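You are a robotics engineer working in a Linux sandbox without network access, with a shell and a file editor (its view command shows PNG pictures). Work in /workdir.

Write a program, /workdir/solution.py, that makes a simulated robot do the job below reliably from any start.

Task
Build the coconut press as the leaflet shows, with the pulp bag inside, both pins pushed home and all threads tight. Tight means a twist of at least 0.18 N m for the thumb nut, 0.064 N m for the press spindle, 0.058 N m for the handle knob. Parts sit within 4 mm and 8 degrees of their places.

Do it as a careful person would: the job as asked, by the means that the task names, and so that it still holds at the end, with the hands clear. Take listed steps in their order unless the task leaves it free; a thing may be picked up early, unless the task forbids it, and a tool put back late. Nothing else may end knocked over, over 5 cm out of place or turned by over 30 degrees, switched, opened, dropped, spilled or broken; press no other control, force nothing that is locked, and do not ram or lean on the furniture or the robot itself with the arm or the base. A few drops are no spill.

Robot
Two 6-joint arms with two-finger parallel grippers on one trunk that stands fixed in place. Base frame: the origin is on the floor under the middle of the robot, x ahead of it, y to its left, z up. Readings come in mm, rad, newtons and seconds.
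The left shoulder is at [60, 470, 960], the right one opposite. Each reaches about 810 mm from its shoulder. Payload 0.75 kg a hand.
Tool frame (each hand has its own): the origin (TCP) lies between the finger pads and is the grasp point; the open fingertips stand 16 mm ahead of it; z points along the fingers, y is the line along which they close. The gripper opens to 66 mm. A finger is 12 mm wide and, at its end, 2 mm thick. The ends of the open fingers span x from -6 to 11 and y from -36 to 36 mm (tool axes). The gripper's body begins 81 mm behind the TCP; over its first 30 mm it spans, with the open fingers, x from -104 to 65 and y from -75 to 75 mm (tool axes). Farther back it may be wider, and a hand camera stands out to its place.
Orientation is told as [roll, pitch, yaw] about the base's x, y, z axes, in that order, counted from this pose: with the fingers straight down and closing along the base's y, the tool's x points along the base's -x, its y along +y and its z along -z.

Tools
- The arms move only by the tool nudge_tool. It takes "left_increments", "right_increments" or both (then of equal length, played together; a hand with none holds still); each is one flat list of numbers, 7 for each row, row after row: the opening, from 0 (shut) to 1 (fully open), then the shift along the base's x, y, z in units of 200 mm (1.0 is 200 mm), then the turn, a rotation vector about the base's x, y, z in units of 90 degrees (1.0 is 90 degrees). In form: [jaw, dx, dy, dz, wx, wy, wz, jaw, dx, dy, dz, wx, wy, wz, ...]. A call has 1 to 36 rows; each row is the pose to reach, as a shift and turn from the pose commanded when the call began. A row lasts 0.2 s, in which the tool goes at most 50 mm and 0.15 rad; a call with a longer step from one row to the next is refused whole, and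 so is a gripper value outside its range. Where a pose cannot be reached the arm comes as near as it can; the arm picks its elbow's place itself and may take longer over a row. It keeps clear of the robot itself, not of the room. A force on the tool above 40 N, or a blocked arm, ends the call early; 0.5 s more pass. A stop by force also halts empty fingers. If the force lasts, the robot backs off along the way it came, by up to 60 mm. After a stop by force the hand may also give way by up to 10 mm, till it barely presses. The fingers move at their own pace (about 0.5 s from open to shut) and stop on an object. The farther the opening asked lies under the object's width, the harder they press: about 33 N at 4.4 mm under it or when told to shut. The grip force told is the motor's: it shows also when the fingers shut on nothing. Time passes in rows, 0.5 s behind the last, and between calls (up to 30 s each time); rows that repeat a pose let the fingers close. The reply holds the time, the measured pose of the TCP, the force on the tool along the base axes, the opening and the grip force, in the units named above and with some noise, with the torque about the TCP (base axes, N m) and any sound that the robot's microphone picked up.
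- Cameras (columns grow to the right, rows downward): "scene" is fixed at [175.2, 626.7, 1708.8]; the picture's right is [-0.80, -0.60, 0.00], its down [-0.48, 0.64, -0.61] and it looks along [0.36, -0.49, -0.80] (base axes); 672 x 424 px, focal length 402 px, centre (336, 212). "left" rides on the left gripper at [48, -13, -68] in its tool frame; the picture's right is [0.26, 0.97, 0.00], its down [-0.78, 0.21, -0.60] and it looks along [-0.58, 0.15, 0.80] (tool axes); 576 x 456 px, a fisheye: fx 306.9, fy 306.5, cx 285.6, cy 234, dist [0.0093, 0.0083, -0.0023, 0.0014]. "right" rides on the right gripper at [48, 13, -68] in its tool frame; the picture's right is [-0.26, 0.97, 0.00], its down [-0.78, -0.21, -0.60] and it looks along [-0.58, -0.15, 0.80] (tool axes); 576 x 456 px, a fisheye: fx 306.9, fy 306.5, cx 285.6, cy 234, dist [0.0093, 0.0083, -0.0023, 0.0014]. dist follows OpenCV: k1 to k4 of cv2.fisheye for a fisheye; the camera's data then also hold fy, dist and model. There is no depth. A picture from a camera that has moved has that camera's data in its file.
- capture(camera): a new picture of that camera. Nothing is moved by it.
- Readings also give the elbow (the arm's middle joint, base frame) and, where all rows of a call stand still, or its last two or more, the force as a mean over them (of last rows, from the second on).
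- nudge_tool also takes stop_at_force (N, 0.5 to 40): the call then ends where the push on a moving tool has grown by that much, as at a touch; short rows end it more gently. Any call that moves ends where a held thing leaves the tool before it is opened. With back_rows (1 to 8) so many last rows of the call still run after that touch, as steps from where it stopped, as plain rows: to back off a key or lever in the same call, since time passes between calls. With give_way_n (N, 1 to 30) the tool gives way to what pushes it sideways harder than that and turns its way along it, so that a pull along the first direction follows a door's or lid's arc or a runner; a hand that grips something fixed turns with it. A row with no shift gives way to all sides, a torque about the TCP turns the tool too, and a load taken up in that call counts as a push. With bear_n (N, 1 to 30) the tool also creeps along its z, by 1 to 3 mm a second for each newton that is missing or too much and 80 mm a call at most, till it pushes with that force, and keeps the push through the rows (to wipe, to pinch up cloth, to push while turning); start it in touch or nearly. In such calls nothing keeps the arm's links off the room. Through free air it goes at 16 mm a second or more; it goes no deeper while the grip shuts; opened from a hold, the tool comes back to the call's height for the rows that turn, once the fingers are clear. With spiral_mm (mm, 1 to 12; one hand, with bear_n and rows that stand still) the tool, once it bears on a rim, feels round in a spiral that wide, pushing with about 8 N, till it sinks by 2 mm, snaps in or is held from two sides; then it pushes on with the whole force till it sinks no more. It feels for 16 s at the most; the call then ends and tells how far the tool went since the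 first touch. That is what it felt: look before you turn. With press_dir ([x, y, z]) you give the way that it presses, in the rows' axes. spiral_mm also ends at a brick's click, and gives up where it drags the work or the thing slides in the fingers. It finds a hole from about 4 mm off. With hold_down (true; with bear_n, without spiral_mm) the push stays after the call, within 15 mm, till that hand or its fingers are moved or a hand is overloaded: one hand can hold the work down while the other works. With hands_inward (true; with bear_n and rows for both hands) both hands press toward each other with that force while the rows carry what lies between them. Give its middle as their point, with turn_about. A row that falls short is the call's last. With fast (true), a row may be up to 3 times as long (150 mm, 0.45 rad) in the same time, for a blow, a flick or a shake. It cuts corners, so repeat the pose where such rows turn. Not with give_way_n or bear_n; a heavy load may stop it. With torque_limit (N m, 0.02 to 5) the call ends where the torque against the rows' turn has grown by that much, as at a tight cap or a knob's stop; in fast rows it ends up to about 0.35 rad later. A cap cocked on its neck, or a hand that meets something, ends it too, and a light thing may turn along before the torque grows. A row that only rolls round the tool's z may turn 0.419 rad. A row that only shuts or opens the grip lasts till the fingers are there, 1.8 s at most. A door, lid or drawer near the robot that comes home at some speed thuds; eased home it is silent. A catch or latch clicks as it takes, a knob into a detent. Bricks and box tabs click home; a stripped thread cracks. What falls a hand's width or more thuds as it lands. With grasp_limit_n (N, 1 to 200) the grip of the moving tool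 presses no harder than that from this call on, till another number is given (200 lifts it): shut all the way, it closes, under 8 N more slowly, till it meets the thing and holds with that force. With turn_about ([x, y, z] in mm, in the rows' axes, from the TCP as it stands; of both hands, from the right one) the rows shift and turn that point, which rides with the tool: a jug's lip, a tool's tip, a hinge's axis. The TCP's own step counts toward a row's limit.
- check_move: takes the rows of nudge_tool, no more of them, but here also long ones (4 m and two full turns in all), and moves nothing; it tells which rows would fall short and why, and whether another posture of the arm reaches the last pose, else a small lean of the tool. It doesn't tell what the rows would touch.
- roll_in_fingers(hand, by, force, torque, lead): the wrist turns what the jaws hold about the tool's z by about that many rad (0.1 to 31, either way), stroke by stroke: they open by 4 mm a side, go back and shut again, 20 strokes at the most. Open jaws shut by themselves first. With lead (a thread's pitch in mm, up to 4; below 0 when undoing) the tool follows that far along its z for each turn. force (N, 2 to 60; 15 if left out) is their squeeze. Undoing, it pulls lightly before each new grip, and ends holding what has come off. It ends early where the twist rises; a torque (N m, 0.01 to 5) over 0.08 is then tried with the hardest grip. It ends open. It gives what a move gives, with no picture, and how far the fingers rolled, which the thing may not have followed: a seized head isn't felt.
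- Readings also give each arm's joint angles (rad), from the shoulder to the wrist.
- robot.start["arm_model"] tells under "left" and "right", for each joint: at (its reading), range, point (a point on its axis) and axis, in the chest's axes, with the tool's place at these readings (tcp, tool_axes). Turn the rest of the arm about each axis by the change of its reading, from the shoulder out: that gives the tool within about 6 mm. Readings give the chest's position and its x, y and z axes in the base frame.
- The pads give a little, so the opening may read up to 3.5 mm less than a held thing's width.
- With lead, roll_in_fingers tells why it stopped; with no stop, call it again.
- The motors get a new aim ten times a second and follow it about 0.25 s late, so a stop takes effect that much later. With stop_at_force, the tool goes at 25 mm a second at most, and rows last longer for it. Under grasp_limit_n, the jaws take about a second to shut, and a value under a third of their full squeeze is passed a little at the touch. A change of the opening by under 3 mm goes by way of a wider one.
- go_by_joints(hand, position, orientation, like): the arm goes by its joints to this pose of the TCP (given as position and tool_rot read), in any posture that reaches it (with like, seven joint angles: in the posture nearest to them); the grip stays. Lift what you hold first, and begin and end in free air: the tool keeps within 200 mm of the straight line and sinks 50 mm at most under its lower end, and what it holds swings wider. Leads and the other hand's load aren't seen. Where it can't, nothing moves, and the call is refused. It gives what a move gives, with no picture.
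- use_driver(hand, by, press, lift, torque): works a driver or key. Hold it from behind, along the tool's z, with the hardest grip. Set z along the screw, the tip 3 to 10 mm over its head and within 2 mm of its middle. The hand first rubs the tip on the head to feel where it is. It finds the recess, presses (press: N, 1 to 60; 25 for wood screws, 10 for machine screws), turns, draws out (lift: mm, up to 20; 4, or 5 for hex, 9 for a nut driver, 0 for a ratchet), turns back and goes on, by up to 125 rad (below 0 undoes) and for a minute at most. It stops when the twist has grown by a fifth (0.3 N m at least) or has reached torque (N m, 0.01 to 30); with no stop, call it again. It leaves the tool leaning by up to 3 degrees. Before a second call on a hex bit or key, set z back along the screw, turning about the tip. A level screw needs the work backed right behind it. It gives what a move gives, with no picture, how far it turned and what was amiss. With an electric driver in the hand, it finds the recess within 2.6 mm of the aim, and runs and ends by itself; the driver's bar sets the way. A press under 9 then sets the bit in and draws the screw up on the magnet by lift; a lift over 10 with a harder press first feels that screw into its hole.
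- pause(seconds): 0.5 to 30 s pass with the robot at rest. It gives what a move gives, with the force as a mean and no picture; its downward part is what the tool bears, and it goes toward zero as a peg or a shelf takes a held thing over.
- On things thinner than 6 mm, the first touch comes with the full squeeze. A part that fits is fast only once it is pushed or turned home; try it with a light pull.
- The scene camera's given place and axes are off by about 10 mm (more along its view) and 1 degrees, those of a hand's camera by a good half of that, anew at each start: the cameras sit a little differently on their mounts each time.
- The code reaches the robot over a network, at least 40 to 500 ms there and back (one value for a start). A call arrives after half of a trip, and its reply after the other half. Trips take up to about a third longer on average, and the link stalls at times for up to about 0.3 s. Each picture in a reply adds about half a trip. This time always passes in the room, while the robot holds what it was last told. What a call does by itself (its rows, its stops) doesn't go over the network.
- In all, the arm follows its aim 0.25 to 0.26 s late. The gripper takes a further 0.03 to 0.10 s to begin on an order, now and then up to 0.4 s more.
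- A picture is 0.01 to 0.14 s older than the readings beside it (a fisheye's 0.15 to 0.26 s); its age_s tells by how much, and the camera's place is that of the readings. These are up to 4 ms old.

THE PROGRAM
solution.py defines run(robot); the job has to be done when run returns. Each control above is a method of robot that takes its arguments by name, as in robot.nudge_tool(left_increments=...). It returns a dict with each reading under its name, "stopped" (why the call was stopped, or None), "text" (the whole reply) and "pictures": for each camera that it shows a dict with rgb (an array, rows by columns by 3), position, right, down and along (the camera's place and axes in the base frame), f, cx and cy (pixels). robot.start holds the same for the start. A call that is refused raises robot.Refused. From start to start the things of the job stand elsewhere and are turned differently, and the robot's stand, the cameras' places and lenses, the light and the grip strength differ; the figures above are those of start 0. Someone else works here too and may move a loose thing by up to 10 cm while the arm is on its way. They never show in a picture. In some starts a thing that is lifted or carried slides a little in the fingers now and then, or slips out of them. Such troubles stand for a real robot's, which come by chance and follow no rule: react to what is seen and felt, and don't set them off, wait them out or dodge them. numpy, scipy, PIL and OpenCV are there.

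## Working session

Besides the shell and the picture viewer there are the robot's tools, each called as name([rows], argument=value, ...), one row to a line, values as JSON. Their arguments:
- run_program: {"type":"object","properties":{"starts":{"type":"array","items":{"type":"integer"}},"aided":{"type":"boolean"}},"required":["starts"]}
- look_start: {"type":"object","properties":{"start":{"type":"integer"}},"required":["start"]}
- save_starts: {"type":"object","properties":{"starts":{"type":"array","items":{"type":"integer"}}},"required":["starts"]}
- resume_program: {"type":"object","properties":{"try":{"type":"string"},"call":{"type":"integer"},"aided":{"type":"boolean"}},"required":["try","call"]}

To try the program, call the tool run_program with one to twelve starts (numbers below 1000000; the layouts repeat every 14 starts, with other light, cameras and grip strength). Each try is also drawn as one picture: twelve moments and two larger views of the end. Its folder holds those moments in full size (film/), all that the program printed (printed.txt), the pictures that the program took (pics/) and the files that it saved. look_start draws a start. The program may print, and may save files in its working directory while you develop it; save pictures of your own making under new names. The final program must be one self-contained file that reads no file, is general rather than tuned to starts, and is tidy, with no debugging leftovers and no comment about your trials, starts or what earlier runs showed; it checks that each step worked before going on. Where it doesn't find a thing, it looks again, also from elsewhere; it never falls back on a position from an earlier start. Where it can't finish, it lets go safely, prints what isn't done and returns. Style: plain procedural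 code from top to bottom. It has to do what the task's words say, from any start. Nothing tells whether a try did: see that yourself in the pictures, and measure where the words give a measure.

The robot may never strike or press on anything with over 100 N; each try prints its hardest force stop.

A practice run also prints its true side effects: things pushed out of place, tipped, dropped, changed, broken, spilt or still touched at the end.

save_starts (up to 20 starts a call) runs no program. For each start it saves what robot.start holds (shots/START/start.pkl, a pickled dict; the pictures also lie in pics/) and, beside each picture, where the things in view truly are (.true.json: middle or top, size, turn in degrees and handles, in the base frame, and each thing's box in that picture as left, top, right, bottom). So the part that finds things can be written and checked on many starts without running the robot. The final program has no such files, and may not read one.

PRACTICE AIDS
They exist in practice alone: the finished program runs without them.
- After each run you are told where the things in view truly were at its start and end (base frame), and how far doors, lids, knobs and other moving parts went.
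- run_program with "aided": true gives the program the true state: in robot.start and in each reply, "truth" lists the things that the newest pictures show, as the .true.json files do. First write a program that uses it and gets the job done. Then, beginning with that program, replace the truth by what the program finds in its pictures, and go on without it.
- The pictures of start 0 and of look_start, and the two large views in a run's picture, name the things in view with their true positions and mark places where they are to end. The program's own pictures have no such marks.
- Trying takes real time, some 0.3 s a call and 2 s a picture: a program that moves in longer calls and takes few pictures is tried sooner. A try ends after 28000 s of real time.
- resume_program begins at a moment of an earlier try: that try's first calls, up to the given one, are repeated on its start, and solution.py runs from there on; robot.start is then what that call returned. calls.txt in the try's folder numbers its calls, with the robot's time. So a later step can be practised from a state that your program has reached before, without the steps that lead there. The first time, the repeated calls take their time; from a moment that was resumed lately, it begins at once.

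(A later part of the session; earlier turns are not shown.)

run_program(starts=[112,113,114,115,116,117,118,119,120,122,123,124], aided=true)

```text
start 112: the program ran to its end; ended at 924 s after 400 calls; force stops 1, the hardest at 40 N; side effects: none; picture: runs/035_start112/film.png
truly, at the start (base frame, mm): press base middle [609.0, 31.0, 775.0], turned 7.0 degrees; square column middle [626.0, -292.0, 839.0], turned -90.0 degrees; locking pin middle [451.0, -262.0, 766.0], turned -90.0 degrees; thick washer middle [700.0, -364.0, 753.0], turned -147.0 degrees; square column middle [626.0, -362.0, 839.0], turned -90.0 degrees; locking pin middle [451.0, -318.0, 766.0], turned -90.0 degrees; thick washer middle [435.0, -2.0, 743.0], turned 174.0 degrees; milk cup middle [381.0, 415.0, 762.0], turned -155.0 degrees; little sieve middle [497.0, 500.0, 752.0], turned 132.0 degrees; spouted pan middle [643.0, 458.0, 759.0], turned 151.0 degrees; drain dish middle [654.0, 244.0, 763.0], turned -90.0 degrees; perforated barrel middle [494.0, 241.0, 785.0], turned 2.0 degrees; pulp bag middle [423.0, 84.0, 767.0], turned -179.0 degrees; pressure disc middle [481.0, 403.0, 770.0], turned -90.0 degrees; cross bar middle [753.0, -333.0, 755.0], turned -60.0 degrees; turning handle middle [564.0, -341.0, 764.0], turned 71.0 degrees
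truly, at the end (base frame, mm): press base middle [489.0, 36.0, 775.0], turned 17.0 degrees; square column middle [570.0, 95.0, 849.0], turned 18.0 degrees; locking pin middle [450.0, -262.0, 766.0], turned -90.0 degrees; thick washer middle [700.0, -364.0, 753.0], turned -147.0 degrees; square column middle [388.0, 39.0, 849.0], turned -163.0 degrees; locking pin middle [450.0, -318.0, 766.0], turned -90.0 degrees; thick washer middle [435.0, -530.0, 743.0], turned 22.0 degrees; milk cup middle [381.0, 415.0, 762.0], turned -155.0 degrees; little sieve middle [497.0, 500.0, 752.0], turned 132.0 degrees; spouted pan middle [643.0, 458.0, 759.0], turned 151.0 degrees; drain dish middle [654.0, 244.0, 763.0], turned -90.0 degrees; perforated barrel middle [494.0, 241.0, 785.0], turned 2.0 degrees; pulp bag middle [568.0, 332.0, 777.0], turned -149.0 degrees; pressure disc middle [481.0, 403.0, 770.0], turned -90.0 degrees; cross bar middle [753.0, -333.0, 755.0], turned -60.0 degrees; turning handle middle [564.0, -341.0, 764.0], turned 71.0 degrees
Stopped: no hand can take the pin 1 to its place. Not done: pin 1, pin 2, cup, sieve, pan, dish, barrel, bag, disc, bar, washer 1, washer 2, nut 1, nut 2, spindle, handle, knob.

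start 113: the program ran to its end; ended at 3074 s after 1418 calls; force stops 1, the hardest at 40 N; side effects: none; picture: runs/035_start113/film.png
truly, at the start (base frame, mm): press base middle [516.0, 42.0, 775.0], turned -90.0 degrees; square column middle [576.0, -292.0, 839.0], turned -90.0 degrees; locking pin middle [401.0, -262.0, 766.0], turned -90.0 degrees; thick washer middle [374.0, -406.0, 750.0], turned -167.0 degrees; square column middle [576.0, -362.0, 839.0], turned -90.0 degrees; locking pin middle [401.0, -318.0, 766.0], turned -90.0 degrees; thick washer middle [387.0, -299.0, 753.0], turned -89.0 degrees; milk cup middle [369.0, 61.0, 756.0], turned -83.0 degrees; little sieve middle [451.0, 500.0, 752.0], turned -160.0 degrees; spouted pan middle [600.0, 409.0, 759.0], turned -106.0 degrees; drain dish middle [604.0, 244.0, 763.0], turned -90.0 degrees; perforated barrel middle [349.0, 245.0, 785.0], turned -161.0 degrees; pulp bag middle [335.0, -128.0, 776.0], turned 160.0 degrees; pressure disc middle [339.0, 385.0, 769.0], turned 7.0 degrees; cross bar middle [680.0, -151.0, 755.0], turned -85.0 degrees; turning handle middle [311.0, -288.0, 746.0], turned 86.0 degrees
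truly, at the end (base frame, mm): press base middle [413.0, 1.0, 775.0], turned -91.0 degrees; square column middle [447.0, 96.0, 849.0], turned -91.0 degrees; locking pin middle [402.0, 170.0, 748.0], turned -90.0 degrees; thick washer middle [374.0, -411.0, 751.0], turned -172.0 degrees; square column middle [445.0, -94.0, 849.0], turned -89.0 degrees; locking pin middle [416.0, -52.0, 759.0], turned -81.0 degrees; thick washer middle [354.0, -149.0, 760.0], turned 29.0 degrees; milk cup middle [350.0, 2.0, 767.0], turned 128.0 degrees; little sieve middle [348.0, 2.0, 783.0], turned 109.0 degrees; spouted pan middle [432.0, 1.0, 813.0], turned -91.0 degrees; drain dish middle [447.0, 2.0, 821.0], turned -120.0 degrees; perforated barrel middle [446.0, 2.0, 847.0], turned -59.0 degrees; pulp bag middle [447.0, 0.0, 839.0], turned -95.0 degrees; pressure disc middle [445.0, 1.0, 872.0], turned -172.0 degrees; cross bar middle [445.0, 2.0, 907.0], turned -91.0 degrees; turning handle middle [311.0, -288.0, 746.0], turned 86.0 degrees
Stopped: the washer 1 does not go in. Not done: washer 1, washer 2, nut 1, nut 2, spindle, handle, knob.

start 114: the program ran to its end; ended at 1776 s after 681 calls; force stops 0; side effects: none; picture: runs/035_start114/film.png
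truly, at the start (base frame, mm): press base middle [514.0, 15.0, 775.0], turned -88.0 degrees; square column middle [576.0, -292.0, 839.0], turned -90.0 degrees; locking pin middle [401.0, -262.0, 766.0], turned -90.0 degrees; thick washer middle [398.0, -417.0, 743.0], turned -69.0 degrees; square column middle [576.0, -362.0, 839.0], turned -90.0 degrees; locking pin middle [401.0, -318.0, 766.0], turned -90.0 degrees; milk cup middle [329.0, 419.0, 761.0], turned -155.0 degrees; little sieve middle [331.0, 216.0, 758.0], turned 79.0 degrees; spouted pan middle [568.0, 454.0, 757.0], turned 162.0 degrees; drain dish middle [613.0, 265.0, 763.0], turned -154.0 degrees; perforated barrel middle [445.0, 214.0, 785.0], turned 123.0 degrees; pulp bag middle [340.0, -14.0, 767.0], turned -152.0 degrees; pressure disc middle [431.0, 388.0, 770.0], turned -91.0 degrees; cross bar middle [446.0, -425.0, 753.0], turned -176.0 degrees; turning handle middle [466.0, -264.0, 762.0], turned 82.0 degrees; thumb nut middle [690.0, -286.0, 747.0], turned 54.0 degrees
truly, at the end (base frame, mm): press base middle [418.0, 9.0, 775.0], turned -85.0 degrees; square column middle [443.0, 106.0, 849.0], turned -85.0 degrees; locking pin middle [399.0, -264.0, 766.0], turned -90.0 degrees; square column middle [459.0, -83.0, 849.0], turned -175.0 degrees; locking pin middle [450.0, -514.0, 748.0], turned -150.0 degrees; milk cup middle [329.0, 419.0, 761.0], turned -155.0 degrees; little sieve middle [331.0, 216.0, 758.0], turned 79.0 degrees; spouted pan middle [568.0, 454.0, 757.0], turned 162.0 degrees; perforated barrel middle [445.0, 214.0, 785.0], turned 123.0 degrees; pulp bag middle [394.0, -179.0, 777.0], turned 86.0 degrees; pressure disc middle [431.0, 388.0, 770.0], turned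 -91.0 degrees; cross bar middle [446.0, -425.0, 753.0], turned -176.0 degrees; turning handle middle [465.0, -266.0, 762.0], turned 83.0 degrees; thumb nut middle [690.0, -286.0, 747.0], turned 54.0 degrees; thumb nut middle [635.0, -438.0, 747.0], turned 52.0 degrees; press spindle middle [648.0, -368.0, 792.0], turned 13.0 degrees
Stopped: the pin 1 does not go in. Not done: pin 1, pin 2, cup, sieve, pan, dish, barrel, bag, disc, bar, washer 1, washer 2, nut 1, nut 2, spindle, handle, knob.

start 115: the program ran to its end; ended at 3357 s after 1532 calls; force stops 2, the hardest at 40 N; side effects: none; picture: runs/035_start115/film.png
truly, at the start (base frame, mm): press base middle [511.0, 28.0, 775.0], turned -90.0 degrees; square column middle [576.0, -292.0, 839.0], turned -90.0 degrees; locking pin middle [401.0, -262.0, 766.0], turned -90.0 degrees; thick washer middle [643.0, -270.0, 753.0], turned 51.0 degrees; square column middle [576.0, -362.0, 839.0], turned -90.0 degrees; locking pin middle [401.0, -318.0, 766.0], turned -90.0 degrees; thick washer middle [624.0, -394.0, 753.0], turned 145.0 degrees; milk cup middle [369.0, 319.0, 766.0], turned -1.0 degrees; little sieve middle [367.0, 240.0, 762.0], turned -59.0 degrees; spouted pan middle [591.0, 455.0, 759.0], turned -96.0 degrees; drain dish middle [605.0, 248.0, 763.0], turned -89.0 degrees; perforated barrel middle [479.0, 239.0, 785.0], turned -89.0 degrees; pulp bag middle [398.0, -174.0, 777.0], turned -90.0 degrees; pressure disc middle [382.0, 482.0, 766.0], turned 61.0 degrees; cross bar middle [693.0, -266.0, 760.0], turned 65.0 degrees; turning handle middle [491.0, -176.0, 756.0], turned -116.0 degrees
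truly, at the end (base frame, mm): press base middle [410.0, 8.0, 775.0], turned -86.0 degrees; square column middle [437.0, 105.0, 849.0], turned -89.0 degrees; locking pin middle [427.0, 104.0, 786.0], turned -71.0 degrees; thick washer middle [437.0, 106.0, 919.0], turned 124.0 degrees; square column middle [449.0, -84.0, 849.0], turned -89.0 degrees; locking pin middle [439.0, -85.0, 786.0], turned -86.0 degrees; thick washer middle [449.0, -85.0, 919.0], turned 168.0 degrees; milk cup middle [347.0, 5.0, 767.0], turned -71.0 degrees; little sieve middle [346.0, 4.0, 783.0], turned 111.0 degrees; spouted pan middle [428.0, 9.0, 813.0], turned -87.0 degrees; drain dish middle [444.0, 10.0, 821.0], turned -71.0 degrees; perforated barrel middle [444.0, 9.0, 847.0], turned -57.0 degrees; pulp bag middle [445.0, 9.0, 839.0], turned -146.0 degrees; pressure disc middle [444.0, 8.0, 872.0], turned -115.0 degrees; cross bar middle [442.0, 11.0, 907.0], turned 94.0 degrees; turning handle middle [443.0, 11.0, 961.0], turned -156.0 degrees

start 116: the program ran to its end; ended at 3032 s after 1487 calls; force stops 0; side effects: none; picture: runs/035_start116/film.png
truly, at the start (base frame, mm): press base middle [526.0, -8.0, 775.0], turned 95.0 degrees; square column middle [526.0, -342.0, 839.0], turned -90.0 degrees; locking pin middle [351.0, -312.0, 766.0], turned -90.0 degrees; thick washer middle [301.0, -116.0, 743.0], turned -62.0 degrees; square column middle [526.0, -412.0, 839.0], turned -90.0 degrees; locking pin middle [351.0, -368.0, 766.0], turned -90.0 degrees; thick washer middle [434.0, -337.0, 753.0], turned -33.0 degrees; milk cup middle [281.0, 238.0, 762.0], turned 0.0 degrees; little sieve middle [283.0, 64.0, 752.0], turned -45.0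 degrees; spouted pan middle [518.0, 361.0, 759.0], turned -2.0 degrees; drain dish middle [554.0, 194.0, 763.0], turned -90.0 degrees; perforated barrel middle [428.0, 188.0, 785.0], turned -90.0 degrees; pulp bag middle [364.0, -201.0, 777.0], turned -7.0 degrees; pressure disc middle [384.0, 425.0, 767.0], turned 130.0 degrees; cross bar middle [650.0, -320.0, 749.0], turned 95.0 degrees; turning handle middle [443.0, -422.0, 761.0], turned 133.0 degrees
truly, at the end (base frame, mm): press base middle [437.0, -15.0, 775.0], turned 95.0 degrees; square column middle [395.0, 77.0, 849.0], turned -87.0 degrees; locking pin middle [405.0, 77.0, 786.0], turned 92.0 degrees; thick washer middle [395.0, 77.0, 919.0], turned -109.0 degrees; square column middle [413.0, -112.0, 849.0], turned -87.0 degrees; locking pin middle [422.0, -112.0, 786.0], turned 92.0 degrees; thick washer middle [413.0, -112.0, 919.0], turned 8.0 degrees; milk cup middle [499.0, -10.0, 767.0], turned 110.0 degrees; little sieve middle [497.0, -10.0, 783.0], turned -115.0 degrees; spouted pan middle [419.0, -18.0, 813.0], turned 97.0 degrees; drain dish middle [405.0, -19.0, 821.0], turned -69.0 degrees; perforated barrel middle [403.0, -19.0, 847.0], turned 130.0 degrees; pulp bag middle [405.0, -18.0, 839.0], turned -78.0 degrees; pressure disc middle [405.0, -19.0, 872.0], turned -29.0 degrees; cross bar middle [404.0, -17.0, 907.0], turned 95.0 degrees; turning handle middle [404.0, -17.0, 961.0], turned 46.0 degrees

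start 117: the program ran to its end; ended at 3462 s after 1457 calls; force stops 0; side effects: none; picture: runs/035_start117/film.png
truly, at the start (base frame, mm): press base middle [461.0, 28.0, 775.0], turned -91.0 degrees; square column middle [526.0, -292.0, 839.0], turned -90.0 degrees; locking pin middle [351.0, -262.0, 766.0], turned -90.0 degrees; thick washer middle [488.0, -262.0, 753.0], turned -33.0 degrees; square column middle [526.0, -362.0, 839.0], turned -90.0 degrees; locking pin middle [351.0, -318.0, 766.0], turned -90.0 degrees; thick washer middle [490.0, -317.0, 753.0], turned 41.0 degrees; milk cup middle [288.0, 76.0, 756.0], turned -21.0 degrees; little sieve middle [395.0, 482.0, 752.0], turned 21.0 degrees; spouted pan middle [526.0, 415.0, 759.0], turned -170.0 degrees; drain dish middle [554.0, 244.0, 763.0], turned -90.0 degrees; perforated barrel middle [428.0, 238.0, 785.0], turned -90.0 degrees; pulp bag middle [372.0, -162.0, 777.0], turned -35.0 degrees; pressure disc middle [349.0, 347.0, 770.0], turned -81.0 degrees; cross bar middle [570.0, -315.0, 766.0], turned 90.0 degrees; turning handle middle [682.0, -279.0, 746.0], turned -51.0 degrees
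truly, at the end (base frame, mm): press base middle [376.0, 3.0, 775.0], turned -92.0 degrees; square column middle [412.0, 97.0, 849.0], turned 85.0 degrees; locking pin middle [403.0, 98.0, 786.0], turned -92.0 degrees; thick washer middle [413.0, 97.0, 919.0], turned 41.0 degrees; square column middle [405.0, -93.0, 849.0], turned -95.0 degrees; locking pin middle [395.0, -92.0, 786.0], turned -91.0 degrees; thick washer middle [406.0, -93.0, 919.0], turned 71.0 degrees; milk cup middle [313.0, 7.0, 767.0], turned -25.0 degrees; little sieve middle [312.0, 6.0, 783.0], turned -84.0 degrees; spouted pan middle [394.0, 4.0, 813.0], turned -93.0 degrees; drain dish middle [408.0, 3.0, 821.0], turned -59.0 degrees; perforated barrel middle [408.0, 3.0, 847.0], turned -59.0 degrees; pulp bag middle [408.0, 3.0, 839.0], turned -96.0 degrees; pressure disc middle [408.0, 3.0, 872.0], turned 4.0 degrees; cross bar middle [409.0, 3.0, 907.0], turned 88.0 degrees; turning handle middle [409.0, 2.0, 961.0], turned 79.0 degrees

start 118: the program ran to its end; ended at 3390 s after 1513 calls; force stops 13, the hardest at 40 N; side effects: none; picture: runs/035_start118/film.png
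truly, at the start (base frame, mm): press base middle [484.0, -22.0, 775.0], turned -3.0 degrees; square column middle [526.0, -342.0, 839.0], turned -90.0 degrees; locking pin middle [351.0, -312.0, 766.0], turned -90.0 degrees; thick washer middle [264.0, -345.0, 743.0], turned -70.0 degrees; square column middle [526.0, -412.0, 839.0], turned -90.0 degrees; locking pin middle [351.0, -368.0, 766.0], turned -90.0 degrees; thick washer middle [315.0, 26.0, 743.0], turned 141.0 degrees; milk cup middle [458.0, 446.0, 756.0], turned -69.0 degrees; little sieve middle [300.0, 110.0, 757.0], turned -171.0 degrees; spouted pan middle [534.0, 340.0, 759.0], turned -90.0 degrees; drain dish middle [554.0, 194.0, 763.0], turned -90.0 degrees; perforated barrel middle [428.0, 188.0, 785.0], turned -90.0 degrees; pulp bag middle [448.0, -198.0, 777.0], turned -130.0 degrees; pressure disc middle [285.0, 317.0, 768.0], turned -8.0 degrees; cross bar middle [659.0, -367.0, 761.0], turned -171.0 degrees; turning handle middle [337.0, -484.0, 753.0], turned -82.0 degrees
truly, at the end (base frame, mm): press base middle [408.0, -41.0, 775.0], turned 3.0 degrees; square column middle [502.0, -3.0, 849.0], turned 1.0 degrees; locking pin middle [502.0, -13.0, 786.0], turned 3.0 degrees; square column middle [312.0, -13.0, 849.0], turned -179.0 degrees; locking pin middle [312.0, -23.0, 786.0], turned 3.0 degrees; thick washer middle [501.0, -4.0, 919.0], turned -173.0 degrees; milk cup middle [413.0, -104.0, 767.0], turned 116.0 degrees; little sieve middle [413.0, -104.0, 783.0], turned -78.0 degrees; spouted pan middle [407.0, -22.0, 813.0], turned 3.0 degrees; drain dish middle [405.0, -8.0, 821.0], turned -89.0 degrees; perforated barrel middle [405.0, -9.0, 847.0], turned -59.0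 degrees; pulp bag middle [407.0, -9.0, 839.0], turned 174.0 degrees; pressure disc middle [407.0, -9.0, 872.0], turned 116.0 degrees; cross bar middle [407.0, -9.0, 907.0], turned -177.0 degrees; turning handle middle [407.0, -9.0, 961.0], turned -149.0 degrees; thumb nut middle [502.0, -3.0, 929.0], turned 102.0 degrees

start 119: the program ran to its end; ended at 2901 s after 1458 calls; force stops 2, the hardest at 40 N; side effects: none; picture: runs/035_start119/film.png
truly, at the start (base frame, mm): press base middle [511.0, 28.0, 775.0], turned -90.0 degrees; square column middle [576.0, -292.0, 839.0], turned -90.0 degrees; locking pin middle [401.0, -262.0, 766.0], turned -90.0 degrees; thick washer middle [651.0, 78.0, 743.0], turned 94.0 degrees; square column middle [576.0, -362.0, 839.0], turned -90.0 degrees; locking pin middle [401.0, -318.0, 766.0], turned -90.0 degrees; thick washer middle [644.0, -433.0, 743.0], turned 124.0 degrees; milk cup middle [329.0, 351.0, 761.0], turned 45.0 degrees; little sieve middle [362.0, 28.0, 752.0], turned -24.0 degrees; spouted pan middle [590.0, 467.0, 760.0], turned 49.0 degrees; drain dish middle [612.0, 258.0, 763.0], turned -87.0 degrees; perforated barrel middle [409.0, 224.0, 785.0], turned -96.0 degrees; pulp bag middle [331.0, -176.0, 775.0], turned 62.0 degrees; pressure disc middle [359.0, 481.0, 767.0], turned -66.0 degrees; cross bar middle [727.0, -227.0, 755.0], turned -136.0 degrees; turning handle middle [550.0, -448.0, 752.0], turned -109.0 degrees
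truly, at the end (base frame, mm): press base middle [426.0, 9.0, 775.0], turned -87.0 degrees; square column middle [453.0, 106.0, 849.0], turned -89.0 degrees; locking pin middle [443.0, 106.0, 786.0], turned -87.0 degrees; thick washer middle [453.0, 106.0, 919.0], turned 152.0 degrees; square column middle [464.0, -84.0, 849.0], turned -89.0 degrees; locking pin middle [454.0, -84.0, 786.0], turned -86.0 degrees; thick washer middle [463.0, -84.0, 919.0], turned 121.0 degrees; milk cup middle [363.0, 5.0, 767.0], turned -130.0 degrees; little sieve middle [362.0, 4.0, 783.0], turned 39.0 degrees; spouted pan middle [444.0, 12.0, 813.0], turned -88.0 degrees; drain dish middle [458.0, 12.0, 821.0], turned -113.0 degrees; perforated barrel middle [458.0, 11.0, 847.0], turned -52.0 degrees; pulp bag middle [459.0, 11.0, 839.0], turned -27.0 degrees; pressure disc middle [460.0, 11.0, 872.0], turned 117.0 degrees; cross bar middle [458.0, 12.0, 907.0], turned -86.0 degrees; turning handle middle [459.0, 11.0, 961.0], turned -97.0 degrees

start 120: the program ran to its end; ended at 3151 s after 1588 calls; force stops 3, the hardest at 40 N; side effects: none; picture: runs/035_start120/film.png
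truly, at the start (base frame, mm): press base middle [491.0, 23.0, 775.0], turned -179.0 degrees; square column middle [576.0, -292.0, 839.0], turned -90.0 degrees; locking pin middle [401.0, -262.0, 766.0], turned -90.0 degrees; thick washer middle [390.0, -197.0, 753.0], turned 106.0 degrees; square column middle [576.0, -362.0, 839.0], turned -90.0 degrees; locking pin middle [401.0, -318.0, 766.0], turned -90.0 degrees; thick washer middle [546.0, -128.0, 753.0], turned -147.0 degrees; milk cup middle [384.0, 306.0, 766.0], turned -90.0 degrees; little sieve middle [331.0, 92.0, 752.0], turned -3.0 degrees; spouted pan middle [575.0, 449.0, 759.0], turned 124.0 degrees; drain dish middle [604.0, 244.0, 763.0], turned -90.0 degrees; perforated barrel middle [478.0, 238.0, 785.0], turned -90.0 degrees; pulp bag middle [353.0, -395.0, 777.0], turned 31.0 degrees; pressure disc middle [396.0, 441.0, 770.0], turned -54.0 degrees; cross bar middle [719.0, -266.0, 754.0], turned -65.0 degrees; turning handle middle [682.0, -101.0, 746.0], turned 6.0 degrees
truly, at the end (base frame, mm): press base middle [432.0, 1.0, 775.0], turned 169.0 degrees; square column middle [332.0, -14.0, 849.0], turned 166.0 degrees; locking pin middle [334.0, -4.0, 786.0], turned 175.0 degrees; thick washer middle [518.0, -50.0, 919.0], turned 178.0 degrees; square column middle [519.0, -50.0, 849.0], turned -13.0 degrees; locking pin middle [521.0, -40.0, 786.0], turned -17.0 degrees; thick washer middle [332.0, -14.0, 919.0], turned -117.0 degrees; milk cup middle [444.0, 62.0, 767.0], turned -73.0 degrees; little sieve middle [444.0, 60.0, 783.0], turned 77.0 degrees; spouted pan middle [428.0, -19.0, 813.0], turned 169.0 degrees; drain dish middle [425.0, -33.0, 821.0], turned -73.0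 degrees; perforated barrel middle [425.0, -32.0, 847.0], turned -178.0 degrees; pulp bag middle [425.0, -30.0, 839.0], turned 154.0 degrees; pressure disc middle [426.0, -32.0, 872.0], turned 160.0 degrees; cross bar middle [425.0, -32.0, 907.0], turned 169.0 degrees; turning handle middle [425.0, -32.0, 961.0], turned 21.0 degrees

start 122: the program ran to its end; ended at 4008 s after 1701 calls; force stops 2, the hardest at 40 N; side effects: none; picture: runs/035_start122/film.png
truly, at the start (base frame, mm): press base middle [516.0, 14.0, 775.0], turned -92.0 degrees; square column middle [576.0, -292.0, 839.0], turned -90.0 degrees; locking pin middle [401.0, -262.0, 766.0], turned -90.0 degrees; thick washer middle [444.0, -327.0, 753.0], turned 120.0 degrees; square column middle [576.0, -362.0, 839.0], turned -90.0 degrees; locking pin middle [401.0, -318.0, 766.0], turned -90.0 degrees; thick washer middle [465.0, -180.0, 753.0], turned 62.0 degrees; milk cup middle [384.0, 306.0, 766.0], turned -90.0 degrees; little sieve middle [352.0, 100.0, 752.0], turned 178.0 degrees; spouted pan middle [587.0, 463.0, 758.0], turned 30.0 degrees; drain dish middle [604.0, 244.0, 763.0], turned -90.0 degrees; perforated barrel middle [478.0, 238.0, 785.0], turned -90.0 degrees; pulp bag middle [347.0, -124.0, 777.0], turned -100.0 degrees; pressure disc middle [386.0, 414.0, 770.0], turned -71.0 degrees; cross bar middle [721.0, -179.0, 754.0], turned 125.0 degrees; turning handle middle [520.0, -469.0, 746.0], turned -175.0 degrees
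truly, at the end (base frame, mm): press base middle [421.0, 15.0, 775.0], turned -89.0 degrees; square column middle [452.0, 111.0, 849.0], turned -92.0 degrees; locking pin middle [442.0, 111.0, 786.0], turned -87.0 degrees; thick washer middle [457.0, -79.0, 919.0], turned 28.0 degrees; square column middle [456.0, -79.0, 849.0], turned -92.0 degrees; locking pin middle [446.0, -79.0, 786.0], turned -88.0 degrees; milk cup middle [359.0, 13.0, 767.0], turned 18.0 degrees; little sieve middle [358.0, 12.0, 783.0], turned 150.0 degrees; spouted pan middle [440.0, 16.0, 813.0], turned -89.0 degrees; drain dish middle [455.0, 16.0, 821.0], turned -74.0 degrees; perforated barrel middle [455.0, 14.0, 847.0], turned -60.0 degrees; pulp bag middle [455.0, 16.0, 839.0], turned -40.0 degrees; pressure disc middle [454.0, 14.0, 872.0], turned 156.0 degrees; cross bar middle [454.0, 15.0, 907.0], turned -89.0 degrees; turning handle middle [454.0, 15.0, 961.0], turned -120.0 degrees; thumb nut middle [452.0, 111.0, 929.0], turned -26.0 degrees
Stopped: the knob does not go in. Not done: knob.

start 123: the program ran to its end; ended at 3715 s after 1697 calls; force stops 0; side effects: none; picture: runs/035_start123/film.png
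truly, at the start (base frame, mm): press base middle [603.0, 29.0, 775.0], turned -13.0 degrees; square column middle [626.0, -292.0, 839.0], turned -90.0 degrees; locking pin middle [451.0, -262.0, 766.0], turned -90.0 degrees; thick washer middle [544.0, -147.0, 753.0], turned -13.0 degrees; square column middle [626.0, -362.0, 839.0], turned -90.0 degrees; locking pin middle [451.0, -318.0, 766.0], turned -90.0 degrees; thick washer middle [717.0, -474.0, 743.0], turned -19.0 degrees; milk cup middle [379.0, 408.0, 762.0], turned -23.0 degrees; little sieve middle [409.0, 203.0, 762.0], turned 110.0 degrees; spouted pan middle [650.0, 471.0, 757.0], turned -75.0 degrees; drain dish middle [654.0, 244.0, 763.0], turned -90.0 degrees; perforated barrel middle [535.0, 261.0, 785.0], turned -174.0 degrees; pulp bag middle [420.0, -166.0, 777.0], turned 15.0 degrees; pressure disc middle [494.0, 493.0, 765.0], turned -118.0 degrees; cross bar middle [691.0, -262.0, 767.0], turned -90.0 degrees; turning handle middle [458.0, -461.0, 746.0], turned -68.0 degrees
truly, at the end (base frame, mm): press base middle [476.0, 14.0, 775.0], turned 11.0 degrees; square column middle [563.0, 64.0, 849.0], turned 9.0 degrees; square column middle [376.0, 28.0, 849.0], turned -171.0 degrees; locking pin middle [378.0, 19.0, 786.0], turned 9.0 degrees; milk cup middle [488.0, -47.0, 767.0], turned 17.0 degrees; little sieve middle [489.0, -48.0, 783.0], turned 1.0 degrees; spouted pan middle [472.0, 34.0, 813.0], turned 11.0 degrees; drain dish middle [469.0, 46.0, 821.0], turned -120.0 degrees; perforated barrel middle [470.0, 46.0, 847.0], turned 179.0 degrees; pulp bag middle [471.0, 48.0, 839.0], turned -66.0 degrees; pressure disc middle [471.0, 47.0, 872.0], turned 103.0 degrees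; cross bar middle [470.0, 46.0, 907.0], turned -169.0 degrees; turning handle middle [470.0, 45.0, 961.0], turned 42.0 degrees; thumb nut middle [563.0, 64.0, 929.0], turned -59.0 degrees; thumb nut middle [376.0, 28.0, 929.0], turned -22.0 degrees; press spindle middle [470.0, 46.0, 936.0], turned -137.0 degrees

start 124: the program ran to its end; ended at 2980 s after 1351 calls; force stops 0; side effects: none; picture: runs/035_start124/film.png
truly, at the start (base frame, mm): press base middle [461.0, -22.0, 775.0], turned -90.0 degrees; square column middle [526.0, -342.0, 839.0], turned -90.0 degrees; locking pin middle [351.0, -312.0, 766.0], turned -90.0 degrees; thick washer middle [484.0, -521.0, 743.0], turned -70.0 degrees; square column middle [526.0, -412.0, 839.0], turned -90.0 degrees; locking pin middle [351.0, -368.0, 766.0], turned -90.0 degrees; thick washer middle [427.0, -513.0, 743.0], turned -23.0 degrees; milk cup middle [300.0, 245.0, 766.0], turned -178.0 degrees; little sieve middle [352.0, 447.0, 752.0], turned -10.0 degrees; spouted pan middle [522.0, 413.0, 758.0], turned -106.0 degrees; drain dish middle [566.0, 205.0, 763.0], turned -83.0 degrees; perforated barrel middle [428.0, 188.0, 785.0], turned -90.0 degrees; pulp bag middle [323.0, -481.0, 773.0], turned -51.0 degrees; pressure disc middle [294.0, 71.0, 760.0], turned -75.0 degrees; cross bar middle [591.0, -312.0, 767.0], turned -90.0 degrees; turning handle middle [685.0, -260.0, 746.0], turned 50.0 degrees
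truly, at the end (base frame, mm): press base middle [375.0, -34.0, 775.0], turned -93.0 degrees; square column middle [413.0, 59.0, 849.0], turned 84.0 degrees; locking pin middle [403.0, 60.0, 786.0], turned -93.0 degrees; thick washer middle [403.0, -130.0, 919.0], turned -41.0 degrees; square column middle [402.0, -130.0, 849.0], turned -94.0 degrees; locking pin middle [393.0, -130.0, 786.0], turned -89.0 degrees; milk cup middle [311.0, -32.0, 767.0], turned -16.0 degrees; little sieve middle [311.0, -32.0, 783.0], turned -133.0 degrees; spouted pan middle [393.0, -36.0, 813.0], turned -93.0 degrees; drain dish middle [407.0, -35.0, 821.0], turned -89.0 degrees; perforated barrel middle [408.0, -37.0, 847.0], turned -49.0 degrees; pulp bag middle [407.0, -36.0, 839.0], turned 142.0 degrees; pressure disc middle [407.0, -37.0, 872.0], turned -18.0 degrees; cross bar middle [408.0, -36.0, 907.0], turned -93.0 degrees; turning handle middle [408.0, -36.0, 961.0], turned 97.0 degrees; thumb nut middle [413.0, 59.0, 929.0], turned 101.0 degrees
```

```bash
cd /workdir/dev; ./L 035_112 0 9999 'FAILED|PLACED|PLAN|DRAG|ASIDE|aside' | cut -c1-260 | head -60
```

```text
114 DRAG [612.1 31.] [468.6 -4.9] 6.74 -2.26
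251 PLAN column 1 5.69 hand_over
317 PLACED column 1 0.72 -1.17 0.08
317 PLAN column 2 2.63 pick
374 PLACED column 2 0.89 -1.22 0.26
374 PLAN pin 1 inf pick
374 PLAN pin 1 inf pick
374 PLAN pin 1 inf pick
374 FAILED no hand can take the pin 1 to its place 
378 PLAN pin 1 inf pick
378 PLAN pin 1 inf pick
378 PLAN pin 1 inf pick
378 FAILED no hand can take the pin 1 to its place 
382 PLAN pin 1 inf pick
382 PLAN pin 1 inf pick
382 PLAN pin 1 inf pick
382 FAILED no hand can take the pin 1 to its place 
386 PLAN pin 1 inf pick
386 PLAN pin 1 inf pick
386 PLAN pin 1 inf pick
386 FAILED no hand can take the pin 1 to its place 
390 PLAN pin 1 inf pick
390 PLAN pin 1 inf pick
390 PLAN pin 1 inf pick
390 FAILED no hand can take the pin 1 to its place 
394 PLAN pin 1 inf pick
394 PLAN pin 1 inf pick
394 PLAN pin 1 inf pick
394 FAILED no hand can take the pin 1 to its place 
396 PLAN pin 1 inf pick
396 PLAN pin 1 inf pick
396 PLAN pin 1 inf pick
396 FAILED no hand can take the pin 1 to its place 
397 PLAN pin 1 inf pick
397 PLAN pin 1 inf pick
397 PLAN pin 1 inf pick
397 FAILED no hand can take the pin 1 to its place 
```

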